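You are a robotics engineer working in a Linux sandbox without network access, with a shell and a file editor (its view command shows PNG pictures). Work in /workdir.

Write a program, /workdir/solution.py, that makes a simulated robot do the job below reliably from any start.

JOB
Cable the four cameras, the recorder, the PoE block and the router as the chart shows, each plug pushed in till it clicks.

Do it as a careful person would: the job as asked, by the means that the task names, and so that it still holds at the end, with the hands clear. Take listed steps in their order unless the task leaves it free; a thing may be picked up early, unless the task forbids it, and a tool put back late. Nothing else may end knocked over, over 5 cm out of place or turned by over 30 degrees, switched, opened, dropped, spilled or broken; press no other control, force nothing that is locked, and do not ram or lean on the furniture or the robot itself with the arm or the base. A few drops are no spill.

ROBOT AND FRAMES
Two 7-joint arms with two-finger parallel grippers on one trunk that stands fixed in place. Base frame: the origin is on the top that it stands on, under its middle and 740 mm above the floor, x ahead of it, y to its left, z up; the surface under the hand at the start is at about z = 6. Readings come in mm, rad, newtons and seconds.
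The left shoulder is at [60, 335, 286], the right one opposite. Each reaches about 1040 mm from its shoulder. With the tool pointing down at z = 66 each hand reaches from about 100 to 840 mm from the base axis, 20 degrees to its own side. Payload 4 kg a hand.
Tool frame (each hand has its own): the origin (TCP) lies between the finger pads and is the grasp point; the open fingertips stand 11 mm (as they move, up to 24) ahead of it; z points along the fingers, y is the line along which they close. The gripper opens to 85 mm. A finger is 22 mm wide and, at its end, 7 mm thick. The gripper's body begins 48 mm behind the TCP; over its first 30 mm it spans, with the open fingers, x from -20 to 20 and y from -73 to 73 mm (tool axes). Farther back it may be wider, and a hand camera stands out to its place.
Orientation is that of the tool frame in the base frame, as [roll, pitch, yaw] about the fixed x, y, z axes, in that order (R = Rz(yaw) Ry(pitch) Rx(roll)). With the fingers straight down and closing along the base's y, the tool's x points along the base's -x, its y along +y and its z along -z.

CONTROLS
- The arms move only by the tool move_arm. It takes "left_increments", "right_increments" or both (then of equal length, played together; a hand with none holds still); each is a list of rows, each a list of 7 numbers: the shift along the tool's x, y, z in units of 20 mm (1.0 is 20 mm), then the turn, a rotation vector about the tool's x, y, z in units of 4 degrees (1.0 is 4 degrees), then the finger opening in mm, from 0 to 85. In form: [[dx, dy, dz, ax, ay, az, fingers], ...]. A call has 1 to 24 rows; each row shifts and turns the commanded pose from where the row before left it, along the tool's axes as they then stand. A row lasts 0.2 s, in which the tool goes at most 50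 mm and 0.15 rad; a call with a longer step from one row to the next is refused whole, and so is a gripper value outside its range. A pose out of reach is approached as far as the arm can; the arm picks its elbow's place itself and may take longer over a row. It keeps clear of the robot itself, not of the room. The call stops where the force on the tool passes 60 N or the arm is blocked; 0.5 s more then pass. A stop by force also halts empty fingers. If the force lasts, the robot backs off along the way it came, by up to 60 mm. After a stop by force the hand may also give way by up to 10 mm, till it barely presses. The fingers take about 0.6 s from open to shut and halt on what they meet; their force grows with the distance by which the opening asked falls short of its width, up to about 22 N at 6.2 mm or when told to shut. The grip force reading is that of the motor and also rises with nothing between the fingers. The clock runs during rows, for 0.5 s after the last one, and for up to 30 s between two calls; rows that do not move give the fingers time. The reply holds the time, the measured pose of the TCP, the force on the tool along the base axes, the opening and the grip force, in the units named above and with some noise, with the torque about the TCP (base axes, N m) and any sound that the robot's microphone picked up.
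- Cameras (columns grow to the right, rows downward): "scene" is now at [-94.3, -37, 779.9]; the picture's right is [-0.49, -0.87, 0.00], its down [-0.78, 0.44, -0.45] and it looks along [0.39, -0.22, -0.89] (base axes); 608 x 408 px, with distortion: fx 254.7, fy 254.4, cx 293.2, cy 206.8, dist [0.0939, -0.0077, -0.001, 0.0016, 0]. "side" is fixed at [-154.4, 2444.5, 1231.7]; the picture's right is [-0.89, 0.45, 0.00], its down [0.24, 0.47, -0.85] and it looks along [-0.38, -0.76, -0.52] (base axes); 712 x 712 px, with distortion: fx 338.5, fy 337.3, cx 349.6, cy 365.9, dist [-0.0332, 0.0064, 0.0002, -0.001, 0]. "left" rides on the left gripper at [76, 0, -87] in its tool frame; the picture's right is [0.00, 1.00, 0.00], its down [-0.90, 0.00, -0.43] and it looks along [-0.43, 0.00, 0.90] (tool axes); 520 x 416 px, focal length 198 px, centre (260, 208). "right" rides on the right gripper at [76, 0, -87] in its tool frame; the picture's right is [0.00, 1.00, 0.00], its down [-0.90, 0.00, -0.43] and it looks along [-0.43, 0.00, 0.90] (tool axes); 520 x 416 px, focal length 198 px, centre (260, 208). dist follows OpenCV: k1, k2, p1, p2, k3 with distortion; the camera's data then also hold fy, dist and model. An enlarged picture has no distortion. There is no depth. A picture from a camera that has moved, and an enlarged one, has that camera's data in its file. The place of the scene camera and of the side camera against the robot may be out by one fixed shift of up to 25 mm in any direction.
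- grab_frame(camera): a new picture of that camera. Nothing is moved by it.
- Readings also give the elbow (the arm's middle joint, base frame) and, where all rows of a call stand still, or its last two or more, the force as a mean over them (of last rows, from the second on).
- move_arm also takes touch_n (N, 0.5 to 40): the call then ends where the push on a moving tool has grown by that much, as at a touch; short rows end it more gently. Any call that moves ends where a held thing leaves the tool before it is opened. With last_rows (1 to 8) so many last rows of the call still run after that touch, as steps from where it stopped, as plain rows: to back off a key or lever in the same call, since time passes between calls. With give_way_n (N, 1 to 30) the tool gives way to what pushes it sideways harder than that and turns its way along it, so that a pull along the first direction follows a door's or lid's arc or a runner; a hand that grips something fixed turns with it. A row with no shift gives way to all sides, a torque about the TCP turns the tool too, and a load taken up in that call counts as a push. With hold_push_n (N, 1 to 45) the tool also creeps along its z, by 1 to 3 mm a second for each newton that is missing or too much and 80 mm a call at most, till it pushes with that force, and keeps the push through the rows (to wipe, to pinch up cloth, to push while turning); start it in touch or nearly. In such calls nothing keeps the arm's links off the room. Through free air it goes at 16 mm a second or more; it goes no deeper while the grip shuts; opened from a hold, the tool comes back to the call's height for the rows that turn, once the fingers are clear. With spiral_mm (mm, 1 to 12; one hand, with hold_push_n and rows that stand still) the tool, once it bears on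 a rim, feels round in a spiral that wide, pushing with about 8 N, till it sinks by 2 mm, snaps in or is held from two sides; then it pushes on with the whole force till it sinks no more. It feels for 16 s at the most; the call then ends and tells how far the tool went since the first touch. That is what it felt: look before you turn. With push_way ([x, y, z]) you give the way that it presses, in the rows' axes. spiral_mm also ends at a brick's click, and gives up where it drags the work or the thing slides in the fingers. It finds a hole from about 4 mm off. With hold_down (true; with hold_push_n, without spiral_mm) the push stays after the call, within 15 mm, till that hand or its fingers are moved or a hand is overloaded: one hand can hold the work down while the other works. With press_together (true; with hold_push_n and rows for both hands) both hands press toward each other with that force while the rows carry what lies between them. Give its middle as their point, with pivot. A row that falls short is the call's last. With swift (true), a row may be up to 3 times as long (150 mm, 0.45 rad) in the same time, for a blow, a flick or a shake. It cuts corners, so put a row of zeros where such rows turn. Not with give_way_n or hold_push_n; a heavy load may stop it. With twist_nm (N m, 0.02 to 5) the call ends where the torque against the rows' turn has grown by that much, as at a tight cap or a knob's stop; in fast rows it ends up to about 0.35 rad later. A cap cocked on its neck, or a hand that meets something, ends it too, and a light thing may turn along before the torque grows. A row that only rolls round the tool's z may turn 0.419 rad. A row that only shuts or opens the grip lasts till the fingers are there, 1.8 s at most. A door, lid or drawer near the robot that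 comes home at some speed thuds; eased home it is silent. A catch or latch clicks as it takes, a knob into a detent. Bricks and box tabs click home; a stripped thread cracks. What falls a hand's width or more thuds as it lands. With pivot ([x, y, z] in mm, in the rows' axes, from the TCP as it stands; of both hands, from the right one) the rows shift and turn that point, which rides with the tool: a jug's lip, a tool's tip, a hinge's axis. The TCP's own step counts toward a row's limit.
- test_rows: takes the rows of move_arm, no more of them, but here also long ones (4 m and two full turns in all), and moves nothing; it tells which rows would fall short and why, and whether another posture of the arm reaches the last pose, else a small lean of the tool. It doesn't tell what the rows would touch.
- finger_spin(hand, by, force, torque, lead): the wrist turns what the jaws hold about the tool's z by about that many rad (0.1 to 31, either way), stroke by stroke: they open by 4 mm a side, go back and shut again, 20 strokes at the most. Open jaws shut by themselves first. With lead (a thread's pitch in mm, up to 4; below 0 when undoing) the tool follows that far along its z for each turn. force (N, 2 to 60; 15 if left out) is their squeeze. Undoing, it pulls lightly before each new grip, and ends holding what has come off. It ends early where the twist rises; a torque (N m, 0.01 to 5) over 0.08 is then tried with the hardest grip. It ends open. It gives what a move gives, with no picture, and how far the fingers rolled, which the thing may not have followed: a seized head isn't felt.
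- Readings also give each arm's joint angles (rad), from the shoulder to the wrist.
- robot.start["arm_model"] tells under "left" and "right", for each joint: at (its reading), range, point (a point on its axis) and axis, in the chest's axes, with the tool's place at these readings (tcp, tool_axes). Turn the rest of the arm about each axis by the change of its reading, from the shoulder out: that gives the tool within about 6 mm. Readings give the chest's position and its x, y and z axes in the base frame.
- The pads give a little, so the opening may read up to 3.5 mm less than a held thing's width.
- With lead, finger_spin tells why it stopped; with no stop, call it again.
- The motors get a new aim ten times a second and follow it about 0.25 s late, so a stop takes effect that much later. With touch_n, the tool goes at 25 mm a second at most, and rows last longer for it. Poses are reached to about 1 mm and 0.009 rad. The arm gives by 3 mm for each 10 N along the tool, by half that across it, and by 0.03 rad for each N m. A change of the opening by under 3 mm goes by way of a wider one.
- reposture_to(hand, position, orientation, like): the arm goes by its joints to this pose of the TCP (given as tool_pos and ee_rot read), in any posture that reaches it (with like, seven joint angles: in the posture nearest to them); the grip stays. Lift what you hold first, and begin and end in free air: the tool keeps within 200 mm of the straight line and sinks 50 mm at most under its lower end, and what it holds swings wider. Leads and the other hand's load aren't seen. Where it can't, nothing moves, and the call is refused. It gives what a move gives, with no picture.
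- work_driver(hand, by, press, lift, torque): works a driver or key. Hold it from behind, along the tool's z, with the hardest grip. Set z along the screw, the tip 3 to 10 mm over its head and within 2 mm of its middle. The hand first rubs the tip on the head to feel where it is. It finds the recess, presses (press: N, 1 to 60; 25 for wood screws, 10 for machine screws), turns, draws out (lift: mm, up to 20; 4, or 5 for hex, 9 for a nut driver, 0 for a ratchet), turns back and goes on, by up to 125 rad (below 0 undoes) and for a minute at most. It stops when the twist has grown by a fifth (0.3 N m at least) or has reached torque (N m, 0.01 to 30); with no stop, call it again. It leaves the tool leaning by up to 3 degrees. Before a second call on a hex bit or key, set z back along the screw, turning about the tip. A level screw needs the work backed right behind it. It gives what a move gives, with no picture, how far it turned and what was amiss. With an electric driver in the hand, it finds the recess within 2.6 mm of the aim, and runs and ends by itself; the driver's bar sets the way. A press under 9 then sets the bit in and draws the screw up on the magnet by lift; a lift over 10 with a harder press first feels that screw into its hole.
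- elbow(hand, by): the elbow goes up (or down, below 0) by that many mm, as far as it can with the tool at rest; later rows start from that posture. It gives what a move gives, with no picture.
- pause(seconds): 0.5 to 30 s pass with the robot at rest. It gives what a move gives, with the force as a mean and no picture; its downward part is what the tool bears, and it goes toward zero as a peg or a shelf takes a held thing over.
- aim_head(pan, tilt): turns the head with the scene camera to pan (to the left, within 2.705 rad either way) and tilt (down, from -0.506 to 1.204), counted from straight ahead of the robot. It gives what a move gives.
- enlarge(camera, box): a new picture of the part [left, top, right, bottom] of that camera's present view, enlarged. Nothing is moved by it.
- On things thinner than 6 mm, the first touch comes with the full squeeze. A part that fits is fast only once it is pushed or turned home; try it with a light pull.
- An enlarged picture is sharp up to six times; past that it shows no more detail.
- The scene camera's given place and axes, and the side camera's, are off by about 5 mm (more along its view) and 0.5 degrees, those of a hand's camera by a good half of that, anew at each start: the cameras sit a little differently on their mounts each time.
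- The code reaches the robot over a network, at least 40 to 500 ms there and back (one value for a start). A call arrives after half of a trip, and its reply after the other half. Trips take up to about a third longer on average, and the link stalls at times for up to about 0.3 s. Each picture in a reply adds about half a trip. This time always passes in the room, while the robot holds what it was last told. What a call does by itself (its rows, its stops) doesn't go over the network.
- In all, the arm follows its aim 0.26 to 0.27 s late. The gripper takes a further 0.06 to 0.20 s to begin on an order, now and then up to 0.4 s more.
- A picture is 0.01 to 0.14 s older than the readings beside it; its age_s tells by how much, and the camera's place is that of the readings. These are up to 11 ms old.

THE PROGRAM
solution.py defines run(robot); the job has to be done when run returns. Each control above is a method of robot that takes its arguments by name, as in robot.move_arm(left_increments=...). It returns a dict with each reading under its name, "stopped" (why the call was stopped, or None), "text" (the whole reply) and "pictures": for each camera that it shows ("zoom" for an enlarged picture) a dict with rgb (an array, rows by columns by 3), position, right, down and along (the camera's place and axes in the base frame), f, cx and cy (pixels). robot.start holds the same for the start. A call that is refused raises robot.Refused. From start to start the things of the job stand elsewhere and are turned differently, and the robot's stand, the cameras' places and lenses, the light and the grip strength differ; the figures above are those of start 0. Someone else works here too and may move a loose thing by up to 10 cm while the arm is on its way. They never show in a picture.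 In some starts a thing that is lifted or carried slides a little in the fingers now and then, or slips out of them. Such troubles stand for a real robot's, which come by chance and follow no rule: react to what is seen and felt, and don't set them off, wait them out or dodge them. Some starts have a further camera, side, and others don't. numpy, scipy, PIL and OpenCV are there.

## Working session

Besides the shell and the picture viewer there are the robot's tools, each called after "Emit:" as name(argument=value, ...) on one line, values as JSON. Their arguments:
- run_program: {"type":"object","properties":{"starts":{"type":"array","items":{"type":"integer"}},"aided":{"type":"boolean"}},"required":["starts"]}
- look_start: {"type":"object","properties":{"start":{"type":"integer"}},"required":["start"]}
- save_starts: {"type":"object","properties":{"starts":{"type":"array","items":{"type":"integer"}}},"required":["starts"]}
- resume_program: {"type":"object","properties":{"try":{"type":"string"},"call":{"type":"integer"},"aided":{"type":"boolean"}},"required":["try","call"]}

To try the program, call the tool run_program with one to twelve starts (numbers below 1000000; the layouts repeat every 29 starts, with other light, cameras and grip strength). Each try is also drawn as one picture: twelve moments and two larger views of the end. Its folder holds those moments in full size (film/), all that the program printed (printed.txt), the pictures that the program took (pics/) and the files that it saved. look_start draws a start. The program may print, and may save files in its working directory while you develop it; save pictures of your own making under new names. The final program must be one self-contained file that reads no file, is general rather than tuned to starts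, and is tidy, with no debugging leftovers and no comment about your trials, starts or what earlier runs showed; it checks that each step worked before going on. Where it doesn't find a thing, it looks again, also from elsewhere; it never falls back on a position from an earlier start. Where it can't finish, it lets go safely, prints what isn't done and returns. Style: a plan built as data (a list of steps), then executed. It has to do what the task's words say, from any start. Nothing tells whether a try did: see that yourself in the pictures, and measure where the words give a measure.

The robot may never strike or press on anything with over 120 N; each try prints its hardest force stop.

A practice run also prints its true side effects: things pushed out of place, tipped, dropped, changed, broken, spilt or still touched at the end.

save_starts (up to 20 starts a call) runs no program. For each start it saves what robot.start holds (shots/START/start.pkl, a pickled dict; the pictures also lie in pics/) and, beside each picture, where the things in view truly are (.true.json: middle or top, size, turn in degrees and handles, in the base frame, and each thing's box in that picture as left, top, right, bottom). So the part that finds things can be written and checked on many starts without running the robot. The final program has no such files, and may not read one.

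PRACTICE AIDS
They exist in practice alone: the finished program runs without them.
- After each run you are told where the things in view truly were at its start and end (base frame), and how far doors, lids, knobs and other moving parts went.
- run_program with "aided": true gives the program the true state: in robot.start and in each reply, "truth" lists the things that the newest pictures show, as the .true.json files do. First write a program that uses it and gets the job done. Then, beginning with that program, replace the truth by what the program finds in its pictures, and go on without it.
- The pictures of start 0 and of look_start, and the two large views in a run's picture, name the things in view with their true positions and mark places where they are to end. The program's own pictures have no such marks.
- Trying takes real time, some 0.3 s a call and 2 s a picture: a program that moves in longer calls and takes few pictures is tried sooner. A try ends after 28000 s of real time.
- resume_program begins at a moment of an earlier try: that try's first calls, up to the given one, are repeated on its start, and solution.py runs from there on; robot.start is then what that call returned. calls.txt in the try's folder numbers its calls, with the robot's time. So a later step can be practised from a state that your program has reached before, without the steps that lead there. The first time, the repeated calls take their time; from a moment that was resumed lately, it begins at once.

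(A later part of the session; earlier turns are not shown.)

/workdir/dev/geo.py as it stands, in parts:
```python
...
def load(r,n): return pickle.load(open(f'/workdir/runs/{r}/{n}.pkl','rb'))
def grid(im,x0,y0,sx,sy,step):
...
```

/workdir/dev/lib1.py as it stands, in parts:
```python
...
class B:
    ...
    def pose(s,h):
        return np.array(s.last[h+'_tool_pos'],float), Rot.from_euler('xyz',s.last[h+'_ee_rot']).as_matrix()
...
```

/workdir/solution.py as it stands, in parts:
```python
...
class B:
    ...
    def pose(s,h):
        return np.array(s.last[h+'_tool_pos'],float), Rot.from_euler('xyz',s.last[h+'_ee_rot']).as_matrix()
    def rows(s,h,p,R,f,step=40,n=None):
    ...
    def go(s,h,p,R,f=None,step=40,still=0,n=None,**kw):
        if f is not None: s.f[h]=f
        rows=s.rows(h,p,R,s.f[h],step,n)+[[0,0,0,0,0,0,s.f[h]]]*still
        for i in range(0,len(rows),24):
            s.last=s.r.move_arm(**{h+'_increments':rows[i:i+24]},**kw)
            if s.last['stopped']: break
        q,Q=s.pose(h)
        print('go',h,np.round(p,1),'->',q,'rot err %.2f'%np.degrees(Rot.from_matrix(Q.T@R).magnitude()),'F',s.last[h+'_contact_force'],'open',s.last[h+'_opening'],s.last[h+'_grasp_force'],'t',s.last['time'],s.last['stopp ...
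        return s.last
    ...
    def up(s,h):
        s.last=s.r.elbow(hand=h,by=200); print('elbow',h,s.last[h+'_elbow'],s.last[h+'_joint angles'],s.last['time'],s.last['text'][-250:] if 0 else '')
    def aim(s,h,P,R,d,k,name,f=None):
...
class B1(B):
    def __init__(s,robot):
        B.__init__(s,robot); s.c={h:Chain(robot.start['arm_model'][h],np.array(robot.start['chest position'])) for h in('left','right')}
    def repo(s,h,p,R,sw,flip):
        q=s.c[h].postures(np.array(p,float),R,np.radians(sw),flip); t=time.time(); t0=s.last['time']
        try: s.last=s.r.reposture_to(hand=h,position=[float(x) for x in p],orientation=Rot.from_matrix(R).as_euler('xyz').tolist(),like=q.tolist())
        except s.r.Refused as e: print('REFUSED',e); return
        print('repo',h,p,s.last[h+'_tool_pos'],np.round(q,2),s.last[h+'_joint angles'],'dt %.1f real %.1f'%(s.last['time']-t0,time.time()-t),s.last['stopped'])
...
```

View /workdir/v/a.png

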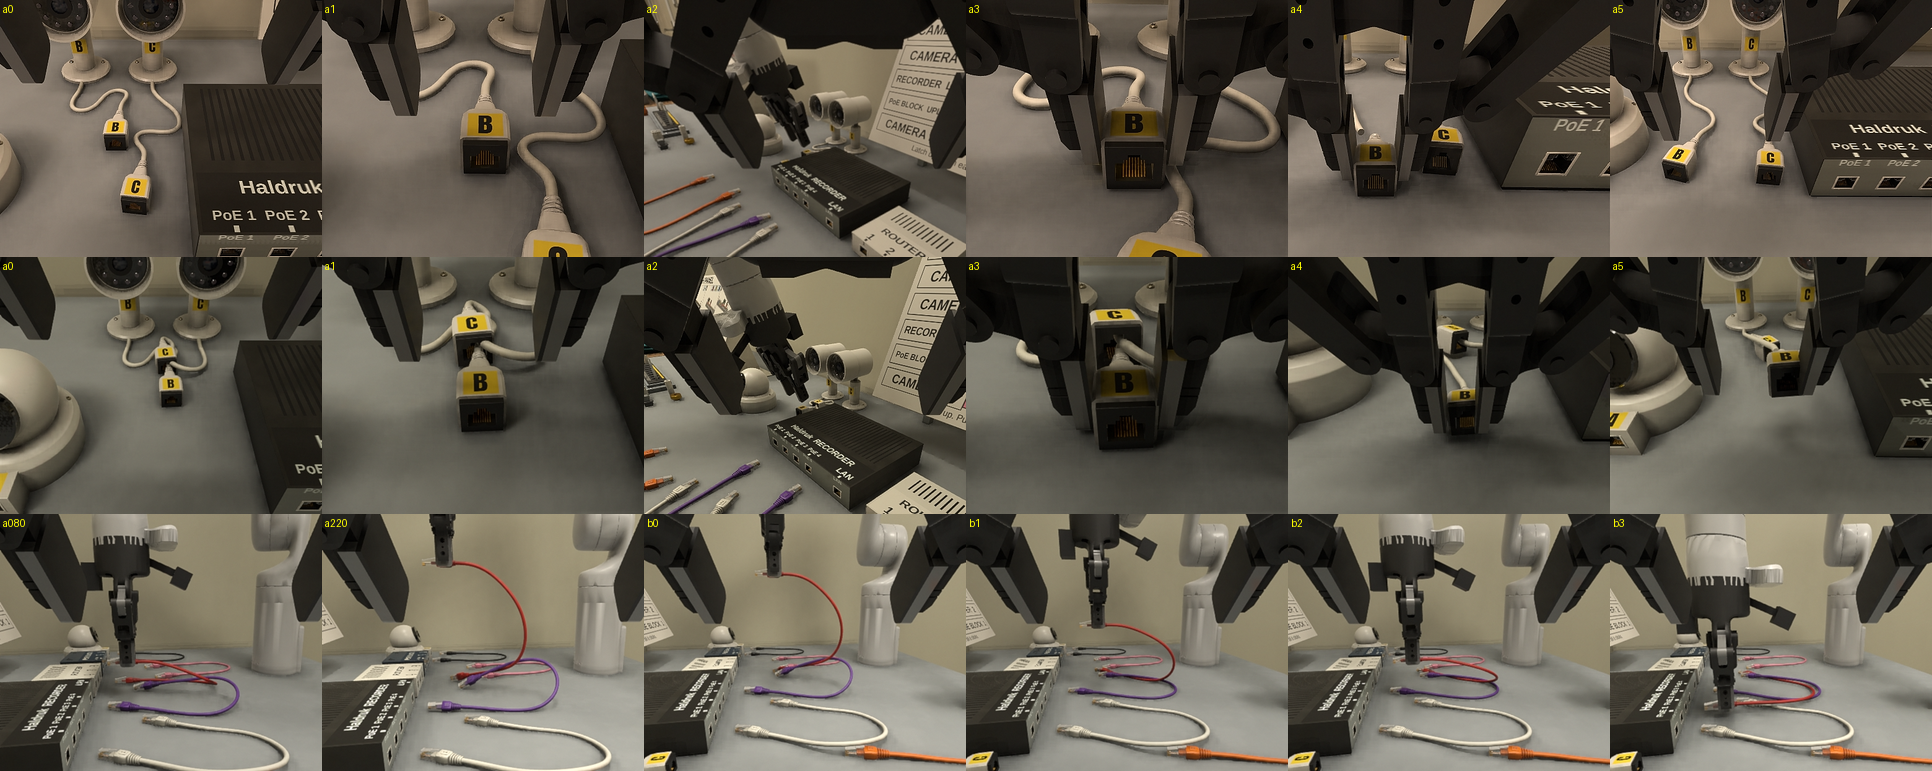

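```bash
cd /workdir; mkdir -p src; cat > src/a_base.py <<'EOF'
"""Cables four cameras, a recorder, a PoE block and a router with six patch leads.

The hand cameras find everything. Lengths are in mm and, unless said otherwise, angles in degrees.
A thing's own frame has x along the way a plug goes in, y to the left and z up.
"""
import itertools
import pickle  #dev
import time  #dev
from collections import namedtuple

import cv2
import numpy as np
from scipy import ndimage
from scipy.optimize import least_squares
from scipy.spatial.transform import Rotation

X, Y, Z = np.eye(3)
DOWN = np.diag([-1.0, 1.0, -1.0])
LOG = []  #dev
def note(*a):  #dev
    with open('log.txt', 'a') as f:  #dev
        print('%6.1f' % (LOG[0].reply['time'] if LOG else 0), *[np.round(x, 2).tolist() if isinstance(x, (np.ndarray, float, np.floating)) else x for x in a], file=f)  #dev


class Trouble(Exception):
    """A step didn't work; the plan may try it again."""


# ---------------------------------------------------------------- geometry

def turn(axis, degrees):
    return Rotation.from_rotvec(np.radians(degrees) * np.asarray(axis, float)).as_matrix()


def angle_of(R):
    return np.degrees(np.arccos(np.clip((np.trace(R) - 1) / 2, -1, 1)))


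def wrapped(degrees):
    return (degrees + 180) % 360 - 180


class Pose:
    def __init__(self, p=(0, 0, 0), R=np.eye(3)):
        self.p, self.R = np.array(p, float), R
    def __repr__(self):  #dev
        return '<%.1f %.1f %.1f | %.1f %.1f %.1f>' % (*self.p, *self.angles)  #dev

    @staticmethod
    def at(p, heading=0.0, dip=0.0, roll=0.0):
        return Pose(p, Rotation.from_euler('ZYX', [heading, dip, roll], degrees=True).as_matrix())

    @property
    def angles(self):
        """Heading, dip (nose down) and roll."""
        R = self.R
        return np.degrees([np.arctan2(R[1, 0], R[0, 0]), -np.arcsin(np.clip(R[2, 0], -1, 1)),
                           np.arctan2(R[2, 1], R[2, 2])])

    @property
    def heading(self):
        return self.angles[0]

    def __mul__(self, other):
        return Pose(self.p + self.R @ other.p, self.R @ other.R)

    def __call__(self, points):
        return self.p + np.asarray(points, float) @ self.R.T

    def inverse(self):
        return Pose(-self.R.T @ self.p, self.R.T)

    def moved(self, x=0.0, y=0.0, z=0.0):
        """Shifted along the base's axes."""
        return Pose(self.p + [x, y, z], self.R)

    def ahead(self, x=0.0, y=0.0, z=0.0):
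        """Shifted along its own axes."""
        return Pose(self([x, y, z]), self.R)

    def at_height(self, z):
        return self.moved(z=z - self.p[2])

    def towards(self, goal, mm, degrees):
        """Even steps to the goal, none longer than mm or degrees."""
        swing = Rotation.from_matrix(self.R.T @ goal.R).as_rotvec()
        n = int(np.ceil(max(np.linalg.norm(goal.p - self.p) / mm, np.degrees(np.linalg.norm(swing)) / degrees, 1e-6)))
        parts = np.arange(1, n + 1) / n
        turns = Rotation.from_rotvec(np.outer(parts, swing)).as_matrix()
        return [Pose(self.p + (goal.p - self.p) * u, self.R @ r) for u, r in zip(parts, turns)]


def hand_at(p, heading=0.0, lean=0.0):
    """The fingers point down, or by lean along the heading; the camera trails behind them."""
    return Pose(p, turn(Z, heading) @ turn(Y, -lean) @ DOWN)


class Chain:
    """An arm's kinematics, from the robot's own model of it."""

    def __init__(self, model, chest):
        self.at = np.array(model['at'])
        self.low, self.high = np.array(model['range']).T
        self.axes = np.array(model['axis'], float)
        self.axes /= np.linalg.norm(self.axes, axis=1)[:, None]
        self.points = np.vstack([model['point'], model['tcp']]) + chest
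        self.tool = Rotation.from_matrix(np.array(model['tool_axes']).T).as_matrix()
        points, axes, upright = self.forward(np.zeros(7))
        self.signs, self.upright = np.sign(axes.sum(1)), upright.R
        self.shoulder = np.append(points[0, :2], points[1, 2])
        self.lengths = np.diff(points[1::2, 2])

    def forward(self, q):
        """The joints' points and axes, and the tool's pose."""
        R, t, points, axes = np.eye(3), np.zeros(3), [], []
        turns = Rotation.from_rotvec(self.axes * (q - self.at)[:, None]).as_matrix()
        for axis, point, r in zip(self.axes, self.points, turns):
            points.append(R @ point + t)
            axes.append(R @ axis)
            t, R = t + R @ (point - r @ point), R @ r
        points.append(R @ self.points[7] + t)
        return np.array(points), np.array(axes), Pose(points[7], R @ self.tool)

    def posture(self, pose, swivel, flipped):
        """Joint angles for a pose, with the elbow swung from its top by swivel; None out of reach."""
        upper, fore, hand = self.lengths
        aim = pose.p.copy()
        for _ in range(3):
            wrist = aim - pose.R[:, 2] * hand - self.shoulder
            span = np.linalg.norm(wrist)
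            bend = (span ** 2 - upper ** 2 - fore ** 2) / (2 * upper * fore)
            if abs(bend) > 0.99:
                return None
            way = wrist / span
            up = turn(way, swivel) @ (Z - way * way[2]) / np.hypot(*way[:2])
            along = (span ** 2 + upper ** 2 - fore ** 2) / (2 * span * upper)
            elbow = way * along + up * np.sqrt(1 - along ** 2)
            q = [np.arctan2(elbow[1], elbow[0]), np.arccos(elbow[2])]
            frame = Rotation.from_euler('ZY', q).as_matrix()
            q += [np.arctan2(wrist @ frame[:, 1], wrist @ frame[:, 0]), np.arccos(bend)]
            M = (frame @ Rotation.from_euler('ZY', q[2:]).as_matrix()).T @ pose.R @ self.upright.T
            q += [np.arctan2(M[1, 2], M[0, 2]), np.arccos(np.clip(M[2, 2], -1, 1)), np.arctan2(M[2, 1], -M[2, 0])]
            if flipped:
                q[4:] = q[4] + np.pi, -q[5], q[6] + np.pi
            q = np.radians(wrapped(np.degrees(q) * self.signs))
            aim += pose.p - self.forward(q)[2].p
        return q

    def follow(self, q, route):
        """The postures that the arm passes through when its tool goes along the route."""
        points, axes, tool = self.forward(q)
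        last = tool
        for goal in route:
            for step in last.towards(goal, 20, 6):
                for _ in range(2):
                    J = np.vstack([np.cross(axes, points[7] - points[:7]).T / 1000, axes.T])
                    miss = np.append((step.p - tool.p) / 1000, Rotation.from_matrix(step.R @ tool.R.T).as_rotvec())
                    q = q + J.T @ np.linalg.solve(J @ J.T + 1e-5 * np.eye(6), miss)
                    points, axes, tool = self.forward(q)
                yield q, points, tool, np.linalg.norm(step.p - tool.p)
            last = goal


# ---------------------------------------------------------------- pictures

class View:
    """A hand camera's picture, placed in the base frame."""

    def __init__(self, picture, correction=Pose()):
        axes = np.array([picture['right'], picture['down'], picture['along']], float).T
        self.given = Pose(picture['position'], Rotation.from_matrix(axes).as_matrix())
        self.camera = self.given * correction
        self.rgb = picture['rgb']
        self.f, self.centre = picture['f'], np.array([picture['cx'], picture['cy']]) - 0.5

    def project(self, points):
        seen = (points - self.camera.p) @ self.camera.R
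        return seen[..., :2] / np.maximum(seen[..., 2:], 1.0) * self.f + self.centre

    def cast(self, pixels, z):
        """Where the pixels' rays meet the level z."""
        flat = (np.asarray(pixels, float) - self.centre) / self.f
        rays = np.concatenate([flat, np.ones(flat.shape[:-1] + (1,))], -1) @ self.camera.R.T
        return self.camera.p + rays * (z - self.camera.p[2]) / rays[..., 2:]

    def sample(self, image, points):
        uv = self.project(points).astype(np.float32)
        return cv2.remap(image, uv[..., 0], uv[..., 1], cv2.INTER_LINEAR, borderMode=cv2.BORDER_REPLICATE)

    def shows(self, points):
        """Which points lie in the picture and aren't behind the fingers."""
        uv = self.project(points)
        seen = (points - self.camera.p) @ self.camera.R
        inside = (uv > 0).all(-1) & (uv < np.array(self.rgb.shape[1::-1]) - 1).all(-1)
        return inside & (seen[..., 1] < FINGER_FREE * seen[..., 2])

    def logs(self, blur=0.0):
        """Logarithms of red, green and blue: their differences don't depend on the light."""
        image = self.rgb.astype(np.float32)
        return np.log((cv2.GaussianBlur(image, (0, 0), blur) if blur else image) + 10)


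FINGER_FREE = 0.13


class Plan:
    """A picture of a level as seen from above: rows run along x, columns along y."""

    def __init__(self, low, high, z, grain):
        self.low, self.grain = np.array(low, float), grain
        x, y = np.meshgrid(np.arange(low[0], high[0], grain), np.arange(low[1], high[1], grain), indexing='ij')
        self.points = np.stack([x, y, np.full_like(x, z)], -1)

    def cell(self, points):
        return (np.asarray(points)[..., :2] - self.low) / self.grain

    def of(self, view):
        return view.sample(view.logs(), self.points), view.shows(self.points)
EOF
cat > dev/t_row.py <<'EOF'
exec(open('/workdir/src/a_base.py').read())
from PIL import Image
import sys
sys.path.insert(0,'/workdir/dev')
O=[]
for i in (0,9,16,21):
    s=pickle.load(open(f'/workdir/shots/{i}/start.pkl','rb'))
    pl=Plan((300,-600),(640,420),36,1.)
    acc=np.zeros(pl.points.shape,np.float32); best=np.full(pl.points.shape[:2],1e9)
    for h in('left','right'):
        v=View(s['pictures'][h]); im,ok=pl.of(v); d=np.abs(pl.points[...,1]-v.camera.p[1]); m=ok&(d<best); acc[m]=im[m]; best[m]=d[m]
    import geo
    O.append(geo.grid(np.ascontiguousarray(np.clip(np.exp(acc)-10,0,255).astype(np.uint8)[::-1,::-1]),420,640,-1,-1,50))
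Image.fromarray(np.vstack([np.hstack(O[:2]),np.hstack(O[2:])])).save('/workdir/v/a.png')
EOF
python3 dev/t_row.py
```

```text
(no output)
```

View /workdir/v/a.png

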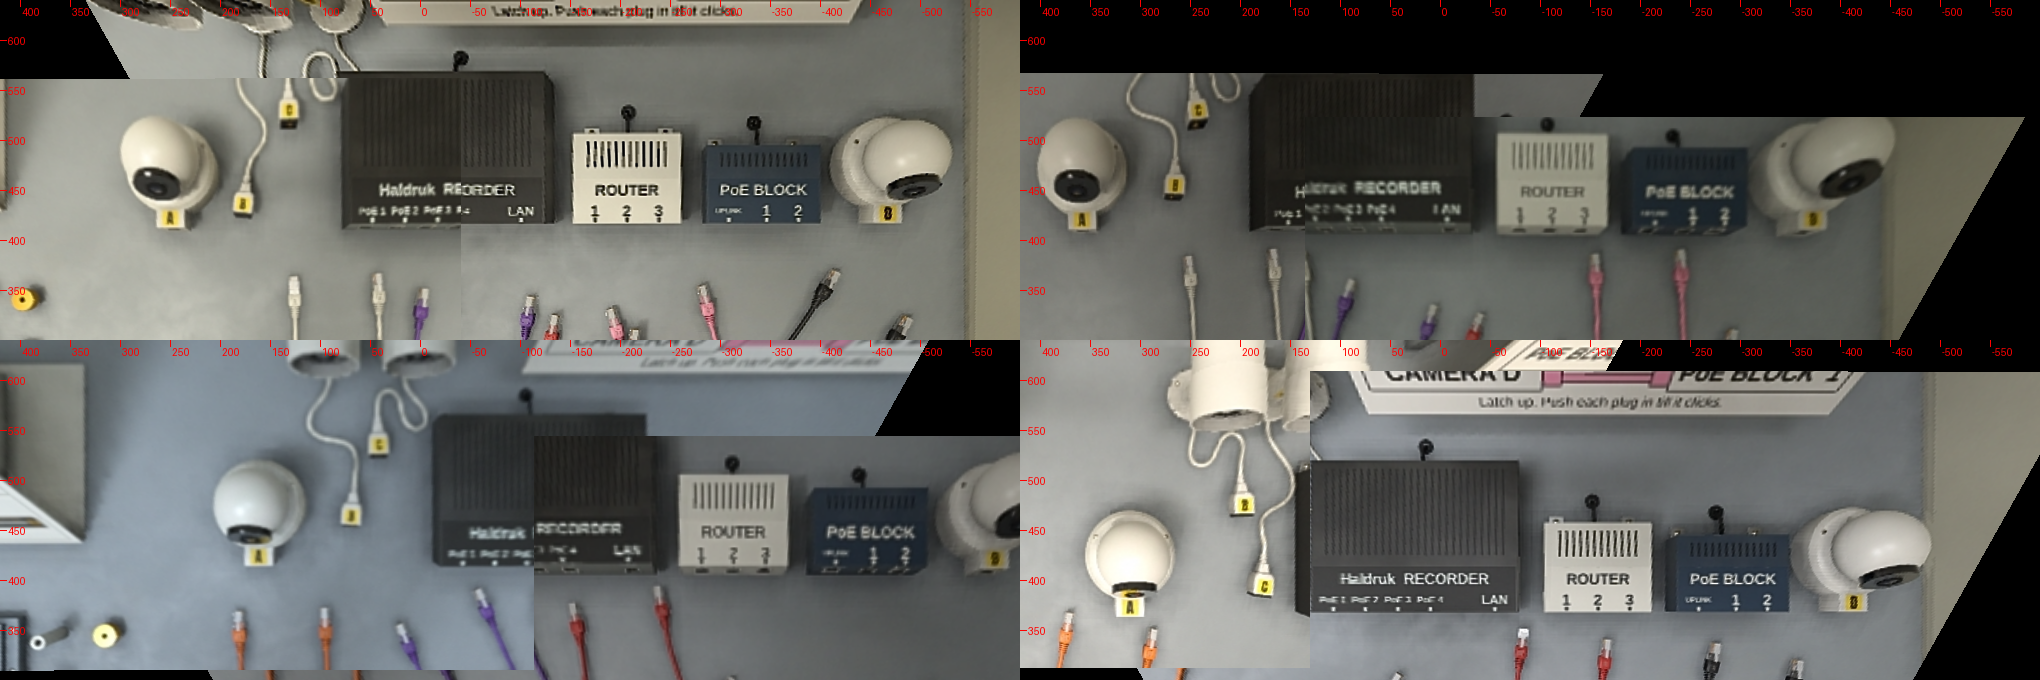

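```bash
cd /workdir; cat > src/b_pattern.py <<'EOF'


BRIGHT = np.array([1.0, 1.0, 1.0]) / 3
YELLOW = np.array([0.5, 0.5, -1.0])
BLUE = np.array([-1.0, 0.0, 1.0])


class Pattern:
    """The edges of a thing, each with the change of colour that one expects when crossing it inwards."""

    def __init__(self):
        self.points, self.inward, self.facing, self.cues = (np.zeros((0, 3)) for _ in range(4))

    def edge(self, start, end, inward, facing, cue, spacing):
        n = max(2, round(np.linalg.norm(np.subtract(end, start)) / spacing))
        points = start + np.outer((np.arange(n) + 0.5) / n, np.subtract(end, start))
        self.points = np.vstack([self.points, points])
        self.inward = np.vstack([self.inward, np.tile(inward, (n, 1))])
        self.facing = np.vstack([self.facing, np.tile(facing, (n, 1))])
        self.cues = np.vstack([self.cues, np.tile(cue, (n, 1))])
        return self

    def panel(self, x, y, z, cue, spacing, sides='+-lr'):
        """A rectangle on top (z is a number) or in front (x is a number); the other two are ranges.

        Its sides are l and r along y, and + and - along the other range.
        """
        on_top = np.ndim(z) == 0
        way, facing, span = (X, Z, x) if on_top else (Z, -X, z)
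        level = Z * z if on_top else X * x
        for side, value, inward in (('-', span[0], way), ('+', span[1], -way)):
            if side in sides:
                self.edge(level + way * value + Y * y[0], level + way * value + Y * y[1], inward, facing, cue, spacing)
        for side, value, inward in (('r', y[0], Y), ('l', y[1], -Y)):
            if side in sides:
                self.edge(level + Y * value + way * span[0], level + Y * value + way * span[1], inward, facing, cue, spacing)
        return self

    def scores(self, views, pose, changes, gap):
        """How well the views agree, from -1 to 1, with the pose changed by each (x, y, z, roll, dip, heading)."""
        turns = pose.R @ Rotation.from_rotvec(np.radians(changes[:, 3:])).as_matrix()
        origins = pose(changes[:, :3])[:, None]
        total = np.zeros(len(changes))
        for view in views:
            sight = pose.inverse()(view.camera.p) - self.points
            seen = (sight * self.facing).sum(1) > 0.1 * np.linalg.norm(sight, axis=1)
            if not seen.any():
                continue
            pixel = np.linalg.norm(sight, axis=1).mean() / view.f
            image = view.logs(max(0.6, 0.5 * gap / pixel))
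            inner, outer = (origins + (self.points + side * gap * self.inward)[seen] @ turns.transpose(0, 2, 1)
                            for side in (1, -1))
            step = ((view.sample(image, inner) - view.sample(image, outer)) * self.cues[seen]).sum(-1)
            total += (step / (np.abs(step) + 0.2) * view.shows(inner)).mean(1)
        return total / len(views)

    def fit(self, views, pose, ranges, gaps, samples=400):
        """The best pose within the ranges around the given one, and its score; each gap is a finer search."""
        random = np.random.default_rng(0)
        ranges = np.array(ranges, float)
        changes = random.uniform(-ranges, ranges, (samples * 4, 6))
        for gap in gaps:
            for _ in range(4):
                scores = self.scores(views, pose, changes, gap)
                best = changes[np.argsort(-scores)[:samples // 16]]
                spread = best.std(0) * 0.7 + np.minimum(ranges * 0.02, gap * np.array([1, 1, 1, 4, 4, 4]) * 0.15)
                changes = np.repeat(best, 16, 0)
                changes[1:] += random.normal(0, spread, (len(changes) - 1, 6))
                changes = np.clip(changes, -ranges, ranges)
        change = best[:5].mean(0)
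        return pose * Pose(change[:3], Rotation.from_rotvec(np.radians(change[3:])).as_matrix()), scores.max()
EOF
python3 - <<'EOF'
s=open('/workdir/src/a_base.py').read()
s=s.replace("""        image = self.rgb.astype(np.float32)
        return np.log((cv2.GaussianBlur(image, (0, 0), blur) if blur else image) + 10)
""","""        blur = round(blur, 1)
        if blur not in self.blurred:
            image = self.rgb.astype(np.float32)
            self.blurred[blur] = np.log((cv2.GaussianBlur(image, (0, 0), blur) if blur else image) + 10)
        return self.blurred[blur]
""").replace("        self.rgb = picture['rgb']\n","        self.rgb, self.blurred = picture['rgb'], {}\n        self.picture, self.correction = picture, correction  #dev\n")
s=s.replace("""        return inside & (seen[..., 1] < FINGER_FREE * seen[..., 2])
""","""        return inside & (seen[..., 1] < self.lowest * seen[..., 2])
""").replace("\n\nFINGER_FREE = 0.13\n","").replace("def __init__(self, picture, correction=Pose()):","def __init__(self, picture, correction=Pose(), between_fingers=False):").replace("    def project(self, points):","@@").replace("\n\n@@","\n        self.lowest = 2.0 if between_fingers else 0.13\n\n    def project(self, points):")
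open('/workdir/src/a_base.py','w').write(s)
EOF
cat > src/c_things.py <<'EOF'


# ---------------------------------------------------------------- the things on the bench
# The row of devices has its origin on the bench, under the recorder's port PoE 1.

RECORDER_TOP = 42.0
RECORDER_MARKS = np.array([[4.0, y, RECORDER_TOP] for y in (0, -32, -64, -96, -160)])

ROW = (Pattern()
       .panel((0, 152), (-184, 24), RECORDER_TOP, -BRIGHT, 12)
       .panel((0, 92), (-317, -209), 34.0, BRIGHT, 10)
       .panel((0, 80), (-453, -341), 34.0, BLUE - BRIGHT, 10))

MARKS = Pattern()
for mark in RECORDER_MARKS:
    MARKS.panel((mark[0] - 2.1, mark[0] + 2.1), (mark[1] - 1.6, mark[1] + 1.6), RECORDER_TOP, BRIGHT, 1.0)

PORTS = {'camera A': (0, 195, 14), 'recorder PoE 1': (0, 0, 16), 'recorder PoE 2': (0, -32, 16),
         'recorder PoE 3': (0, -64, 16), 'recorder LAN': (0, -160, 16), 'router 1': (0, -232, 16),
         'router 2': (0, -264, 16), 'PoE block uplink': (0, -365, 16), 'PoE block 1': (0, -404, 16),
         'camera D': (0, -520, 14)}

# What stands about the row and has to be kept clear of: the lowest and the highest corner of each box.
FAR = 2000
OBSTACLES = np.array([
    [(-FAR, -FAR, -FAR), (FAR, -640, FAR)],   # side wall
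    [(340, -FAR, -FAR), (FAR, FAR, FAR)],     # back wall
    [(-FAR, -FAR, -FAR), (FAR, FAR, 0)],      # bench
    [(195, -520, 0), (FAR, 0, 360)],          # chart
    [(150, -5, 0), (FAR, 140, 165)],          # bullet cameras
    [(25, 155, 0), (105, 235, 92)],           # dome cameras
    [(25, -560, 0), (105, -480, 92)],
    [(0, -455, 0), (152, 24, 42)],            # recorder, router and PoE block
    [(20, 385, 0), (FAR, FAR, 330)],          # the neighbouring job's chart
], float)


def find_row(views):
    """The row's pose and a score, from wide views."""
    grid = np.array([(x, y, 0, 0, 0, 0) for x in range(250, 560, 6) for y in range(-250, 360, 6)], float)
    best = grid[ROW.scores(views, Pose(), grid, 8.0).argmax()]
    return ROW.fit(views, Pose(best[:3]), (10, 10, 0, 0, 0, 5), (5.0, 2.5))


def find_marks(view, row):
    """The pixels of the white marks over the recorder's ports, or None."""
    pose, score = MARKS.fit([view], row, (12, 12, 0, 0, 0, 2), (1.6, 0.8))
    note('marks', pose, score)  #dev
    if score < 0.35 or not view.shows(pose(RECORDER_MARKS)).all():
        return None
    pixels = []
    for centre in pose(RECORDER_MARKS):
        for _ in range(2):
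            plan = Plan(centre[:2] - 3.2, centre[:2] + 3.25, centre[2], 0.1)
            light = view.sample(view.rgb, plan.points).mean(-1)
            dark, bright = np.percentile(light, [25, 90])
            weight = np.clip((light - dark) / (bright - dark), 0.3, 0.7) - 0.3
            centre = np.tensordot(weight, plan.points, 2) / weight.sum()
        pixels.append(view.project(centre))
    return np.array(pixels)


def calibrate(sightings, row):
    """How the camera really sits on its mount, and the row's pose, from views of the recorder's marks."""
    def unpack(v):
        return Pose(v[:3], Rotation.from_rotvec(np.radians(v[3:6])).as_matrix()), Pose.at([*v[6:8], 0], v[8])

    def misses(v):
        correction, pose = unpack(v)
        rows = [v[:3] / 4, v[3:6] / 0.4]
        for view, pixels in sightings:
            view.camera = view.given * correction
            rows.append((view.project(pose(RECORDER_MARKS)) - pixels).ravel() / 0.3)
        return np.concatenate(rows)

    result = least_squares(misses, [0] * 6 + [*row.p[:2], row.heading], loss='soft_l1')
    note('calibration', result.x, np.abs(result.fun[6:]).mean() * 0.3)  #dev
    return *unpack(result.x), np.abs(result.fun[6:]).mean() * 0.3
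EOF
cat > src/d_arm.py <<'EOF'


# ---------------------------------------------------------------- the arms

CAMERA = Pose([76, 0, -87], np.array([[0, 1, 0], [-0.9028, 0, -0.43], [-0.43, 0, 0.9028]]).T)
FRAME, FOCAL = np.array([520, 416]), 198.2
HAND_BALLS = np.array([[76, 0, -87, 25], [-30, 0, -120, 25], [45, 0, -165, 25], [0, 0, -125, 40],
                       [0, 28, -65, 22], [0, -28, -65, 22]], float)
MAST_BALLS = np.array([[-z / 9, 0, z, 45] for z in range(0, 800, 60)], float)


def balls(points, tool):
    """The arm as balls (x, y, z, radius), from its shoulder to its hand."""
    joints = [points[1], points[3], points[5], tool([0, 0, -165])]
    links = np.vstack([np.linspace(a, b, n) for a, b, n in zip(joints, joints[1:], (7, 6, 4))])
    return np.vstack([np.column_stack([links, np.full(len(links), 46.0)]),
                      np.column_stack([tool(HAND_BALLS[:, :3]), HAND_BALLS[:, 3]])])


def gap_between(a, b):
    return (np.linalg.norm(a[:, None, :3] - b[None, :, :3], axis=2) - a[:, None, 3] - b[None, :, 3]).min()


def viewpoint(target, distance, heading=0.0, lean=0.0):
    """The hand's pose from which its camera sees the target well clear of the fingers."""
    hand = hand_at((0, 0, 0), heading, lean)
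    camera = hand * CAMERA
    return hand.moved(*(target - camera(distance * turn(X, 14) @ Z)))


class Arm:
    def __init__(self, cell, name):
        self.cell, self.name = cell, name
        self.chain = Chain(cell.reply['arm_model'][name], np.array(cell.reply['chest position']))
        self.side = np.sign(self.chain.shoulder[1])
        self.opening = float(np.clip(self.reading('opening'), 0, 85))
        self.correction = Pose()
        self.other = None

    def reading(self, what):
        return np.array(self.cell.reply[f'{self.name}_{what}'], float)

    @property
    def pose(self):
        return Pose(self.reading('tool_pos'), Rotation.from_euler('xyz', self.reading('ee_rot')).as_matrix())

    @property
    def joints(self):
        return self.reading('joint angles')

    def body(self, q=None):
        points, _, tool = self.chain.forward(self.joints if q is None else q)
        return balls(points, tool)

    # ------------------------------------------------------------ planning

    def pedestal(self):
        return np.array([[*self.chain.shoulder[:2], z, 48] for z in range(40, 300, 60)])

    def margin(self, states, other):
        """The least room (mm) along the states, to the surroundings, the robot and the joints' ends."""
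        least = 40.0
        fixed = np.vstack([MAST_BALLS, self.other.pedestal(), other])
        own = self.pedestal()
        for q, points, tool, miss in states:
            body = balls(points, tool)
            room = min(gap_between(body[2:], fixed) - 10, gap_between(body[-10:], own) - 10, 40 - 10 * miss,
                       200 * np.minimum(q - self.chain.low, self.chain.high - q).min() - 5)
            if self.cell.row is not None:
                centres = self.cell.row.inverse()(body[2:, :3])[:, None]
                outside = np.maximum(np.maximum(OBSTACLES[:, 0] - centres, centres - OBSTACLES[:, 1]), 0)
                gaps = np.linalg.norm(outside, axis=2).min(1) - body[2:, 3]
                room = min(room, gaps[:-10].min() - 20, gaps[-10:].min() + 10)
            least = min(least, room)
            if least < -30:
                break
        return least

    def swing(self, start, end):
        """The states on the way from one posture to another by the joints."""
        for q in np.linspace(start, end, 3 + int(np.abs(end - start).max() * 6))[1:]:
            points, _, tool = self.chain.forward(q)
            yield q, points, tool, 0.0

    def postures(self, route, other):
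        """(margin, posture) for the postures at the route's start, the best for the whole route first."""
        found = []
        for swivel, flipped in itertools.product((-45, -30, -15, 0, 15, 30, 45), (True, False)):
            q = self.chain.posture(route[0], swivel, flipped)
            if q is not None:
                found.append((self.margin(self.chain.follow(q, route), other) - abs(swivel) / 15, q))
        return sorted(found, key=lambda entry: -entry[0])

    # ------------------------------------------------------------ moving

    def send(self, rows, **options):
        for first in range(0, len(rows), 24):
            reply = self.cell.call('move_arm', **{f'{self.name}_increments': rows[first:first + 24]}, **options)
            if reply['stopped']:
                note('   stopped', self.name, reply['stopped'][:150], self.pose, self.reading('contact_force'))  #dev
                break
        return self.cell.reply

    def move(self, *route, mm=40, rest=0, opening=None, **options):
        """Goes along the route in straight lines, mm to a row, and then rests for some rows."""
        self.opening = self.opening if opening is None else float(opening)
        last, rows = self.pose, []
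        for goal in route:
            for step in last.towards(goal, mm, min(7.0, max(2.0, mm / 4))):
                change = last.inverse() * step
                swing = np.degrees(Rotation.from_matrix(change.R).as_rotvec())
                rows.append([*(change.p / 20).tolist(), *(swing / 4).tolist(), self.opening])
                last = step
        return self.send(rows + [[0.0] * 6 + [self.opening]] * rest, **options)

    def settle(self, goal, within=0.4, tries=3, mm=10):
        """Moves to the goal, and again while the arm stops short of it."""
        for _ in range(tries):
            self.move(goal, mm=mm, rest=1)
            if np.linalg.norm(self.pose.p - goal.p) < within:
                break

    def reposture(self, pose, q):
        note('   reposture', self.name, pose, q)  #dev
        self.cell.call('reposture_to', hand=self.name, position=pose.p.tolist(), like=q.tolist(),
                       orientation=Rotation.from_matrix(pose.R).as_euler('xyz').tolist())

    def travel(self, *route, then=(), mm=40, opening=None):
        """Goes through free air along the route, in a posture that also suits the poses that come then."""
        other, here = self.other.body(), self.pose
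        whole = [*route, *then]
        margin = self.margin(self.chain.follow(self.joints, whole), other)
        note('   travel', self.name, route[-1], 'margin', margin)  #dev
        if margin < 12:
            self.change_posture([here, *whole], margin, other)
        reply = self.move(*route, mm=mm, rest=1, opening=opening)
        if reply['stopped'] or np.linalg.norm(self.pose.p - route[-1].p) > 12:
            raise Trouble(f'the {self.name} hand did not get where it was sent')

    def change_posture(self, route, margin, other):
        here, q = route[0], self.joints
        for better, posture in self.postures(route, other):
            if better < margin + 5:
                break
            way = list(self.swing(q, posture))
            astray = max(np.linalg.norm(tool.p - here.p) for _, _, tool, _ in way)
            if self.margin(way, other) > min(better, 5) and astray < max(12, 3 * (here.p[2] - 150)):
                self.reposture(here, posture)
                return
        if margin < -5:
            raise Trouble(f'the {self.name} arm has no room for its way')

    # ------------------------------------------------------------ looking

    def look(self, target, width, between_fingers=False):
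        """An enlarged picture that spans about width (mm) at the target."""
        seen = (self.pose * CAMERA * self.correction).inverse()(target)
        half = np.clip(width / np.linalg.norm(seen) * FOCAL / FRAME[0], 1 / 6, 1) * FRAME / 2
        middle = np.clip(seen[:2] / max(seen[2], 1.0) * FOCAL + FRAME / 2, half, FRAME - half)
        box = np.round(np.concatenate([middle - half, middle + half])).astype(int).tolist()
        reply = self.cell.call('enlarge', camera=self.name, box=box)
        return View(reply['pictures']['zoom'], self.correction, between_fingers)
EOF
cat > src/z_survey.py <<'EOF'

class Cell:
    def __init__(self, robot):
        self.robot, self.reply, self.row = robot, robot.start, None
        LOG[:]=[self]
        self.left, self.right = Arm(self,'left'), Arm(self,'right')
        self.left.other, self.right.other = self.right, self.left
    def call(self, control, **a):
        self.reply = getattr(self.robot, control)(**a)
        return self.reply
def keep(v,name,arm):
    pickle.dump(dict(pic=v.picture,corr=(v.correction.p,v.correction.R),tool=(arm.pose.p,arm.pose.R),row=(LOG[0].row.p,LOG[0].row.R),truth=LOG[0].reply.get('truth')),open(name+'.pkl','wb'))
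def run(robot):
    c=Cell(robot); t0=time.time()
    row,s=find_row([View(robot.start['pictures'][h]) for h in('left','right')]); note('row',row,s); c.row=row
    park={'left':hand_at((300,450,400),30),'right':hand_at((340,-320,340))}
    for a in(c.left,c.right):
        try:
            a.other.travel(park[a.other.name])
            mid=row([4,-80,42])
            ps=[viewpoint(mid,d,h,l) for d,h,l in[(290,0,0),(215,-45,5),(200,0,22),(215,45,5)]]
            a.travel(ps[0].at_height(300),then=ps)
            S=[]
            for i,p in enumerate(ps):
                a.travel(p); v=a.look(mid,210); keep(v,f'{a.name}_cal{i}',a); px=find_marks(v,row)
                if px is not None: S.append((v,px))
            a.correction,row,e=calibrate(S,row); c.row=row
            names=list(PORTS)[:3] if a is c.left else list(PORTS)[4:5]+list(PORTS)[6:]
            if a is c.left:
                for i,(p,w) in enumerate([(viewpoint(row([110,75,15]),260,0,10),230),(viewpoint(row([130,75,15]),200,0,22),120),(viewpoint(row([130,75,15]),250,35,15),330)]):
                    a.travel(p); keep(a.look(row([110 if i==0 else 135,75,15 if i<2 else 70]),w),f'sock{i}',a)
            for n in names:
                P=row(PORTS[n])
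                for i,p in enumerate([hand_at(P+[-45,0,45]),hand_at(P+[-15,0,110],-10*a.side,10)][:2 if 'camera' in n or 'PoE 1' in n or 'block 1' in n else 1]):
                    a.travel(a.pose.at_height(max(a.pose.p[2],130)),p.at_height(130),p); keep(a.look(P+[0,0,8],70,True),f'port_{n.replace(" ","")}_{i}',a)
            y=row.p[1]+(100 if a is c.left else -330)
            a.travel(a.pose.at_height(130),hand_at((row.p[0]-70,y,290)))
            for i,dy in enumerate((-140,140)): keep(a.look(np.array([row.p[0]-165,y+dy,0]),400),f'over_{a.name}{i}',a)
            if a is c.right:
                a.travel(hand_at(row([-20,-200,330]),0,22)); keep(a.look(row([250,-255,190]),520,True),'chart',a)
        except Trouble as e: note('TROUBLE',e); print('TROUBLE',e)
    print('done',time.time()-t0)
EOF
cat > dev/build.sh <<'EOF'
#!/bin/bash
# usage: build.sh [main parts...]
cd /workdir; cat src/a_base.py src/b_pattern.py src/c_things.py src/d_arm.py "$@" > solution.py; python3 -m py_compile solution.py
EOF
chmod +x dev/build.sh; dev/build.sh src/z_survey.py; cat > dev/t_row.py <<'EOF'
exec(open('/workdir/solution.py').read())
out=[]
for i in range(29):
    s=pickle.load(open(f'/workdir/shots/{i}/start.pkl','rb')); t=time.time()
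    p,sc=find_row([View(s['pictures'][h]) for h in('left','right')]); out.append('%d:(%.0f,%.0f,%.1f) %.2f'%(i,*p.p[:2],p.heading,sc))
print('  '.join(out),time.time()-t)
EOF
python3 dev/t_row.py
```

```text
0:(414,53,0.2) 0.43  1:(416,3,-0.2) 0.38  2:(414,53,0.2) 0.44  3:(413,56,-0.3) 0.45  4:(414,2,0.0) 0.42  5:(413,7,-0.2) 0.42  6:(363,-49,-0.0) 0.44  7:(414,51,-0.3) 0.48  8:(414,47,-0.0) 0.45  9:(412,154,0.2) 0.31  10:(359,51,0.0) 0.43  11:(408,100,0.8) 0.33  12:(364,52,0.2) 0.53  13:(365,97,0.0) 0.41  14:(412,53,-0.1) 0.48  15:(411,99,0.1) 0.46  16:(414,-53,-0.2) 0.37  17:(360,4,0.5) 0.36  18:(416,50,-0.4) 0.48  19:(413,153,0.0) 0.41  20:(418,9,-0.3) 0.33  21:(365,101,0.3) 0.30  22:(413,49,0.1) 0.43  23:(415,153,-0.2) 0.37  24:(417,101,-0.3) 0.52  25:(416,50,0.1) 0.47  26:(413,48,0.1) 0.41  27:(411,53,0.1) 0.52  28:(412,53,0.1) 0.35 1.2607989311218262
```

```bash
cd /workdir && ls && ls src dev runs && wc -l src/*.py && cat dev/build.sh
```

```text
__pycache__
dev
pics
runs
shots
solution.py
src
start0
v
dev:
ba.py
build.sh
cal4.npy
geo.py
kin.py
lib0.py
lib1.py
mont.py
t_row.py

runs:
003_start0
004_start0
005_start0
006_start0
006_start1
006_start3
006_start4

src:
a_base.py
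b_pattern.py
c_things.py
d_arm.py
z_survey.py
  220 src/a_base.py
   71 src/b_pattern.py
   78 src/c_things.py
  162 src/d_arm.py
   42 src/z_survey.py
  573 total
#!/bin/bash
# usage: build.sh [main parts...]
cd /workdir; cat src/a_base.py src/b_pattern.py src/c_things.py src/d_arm.py "$@" > solution.py; python3 -m py_compile solution.py
```

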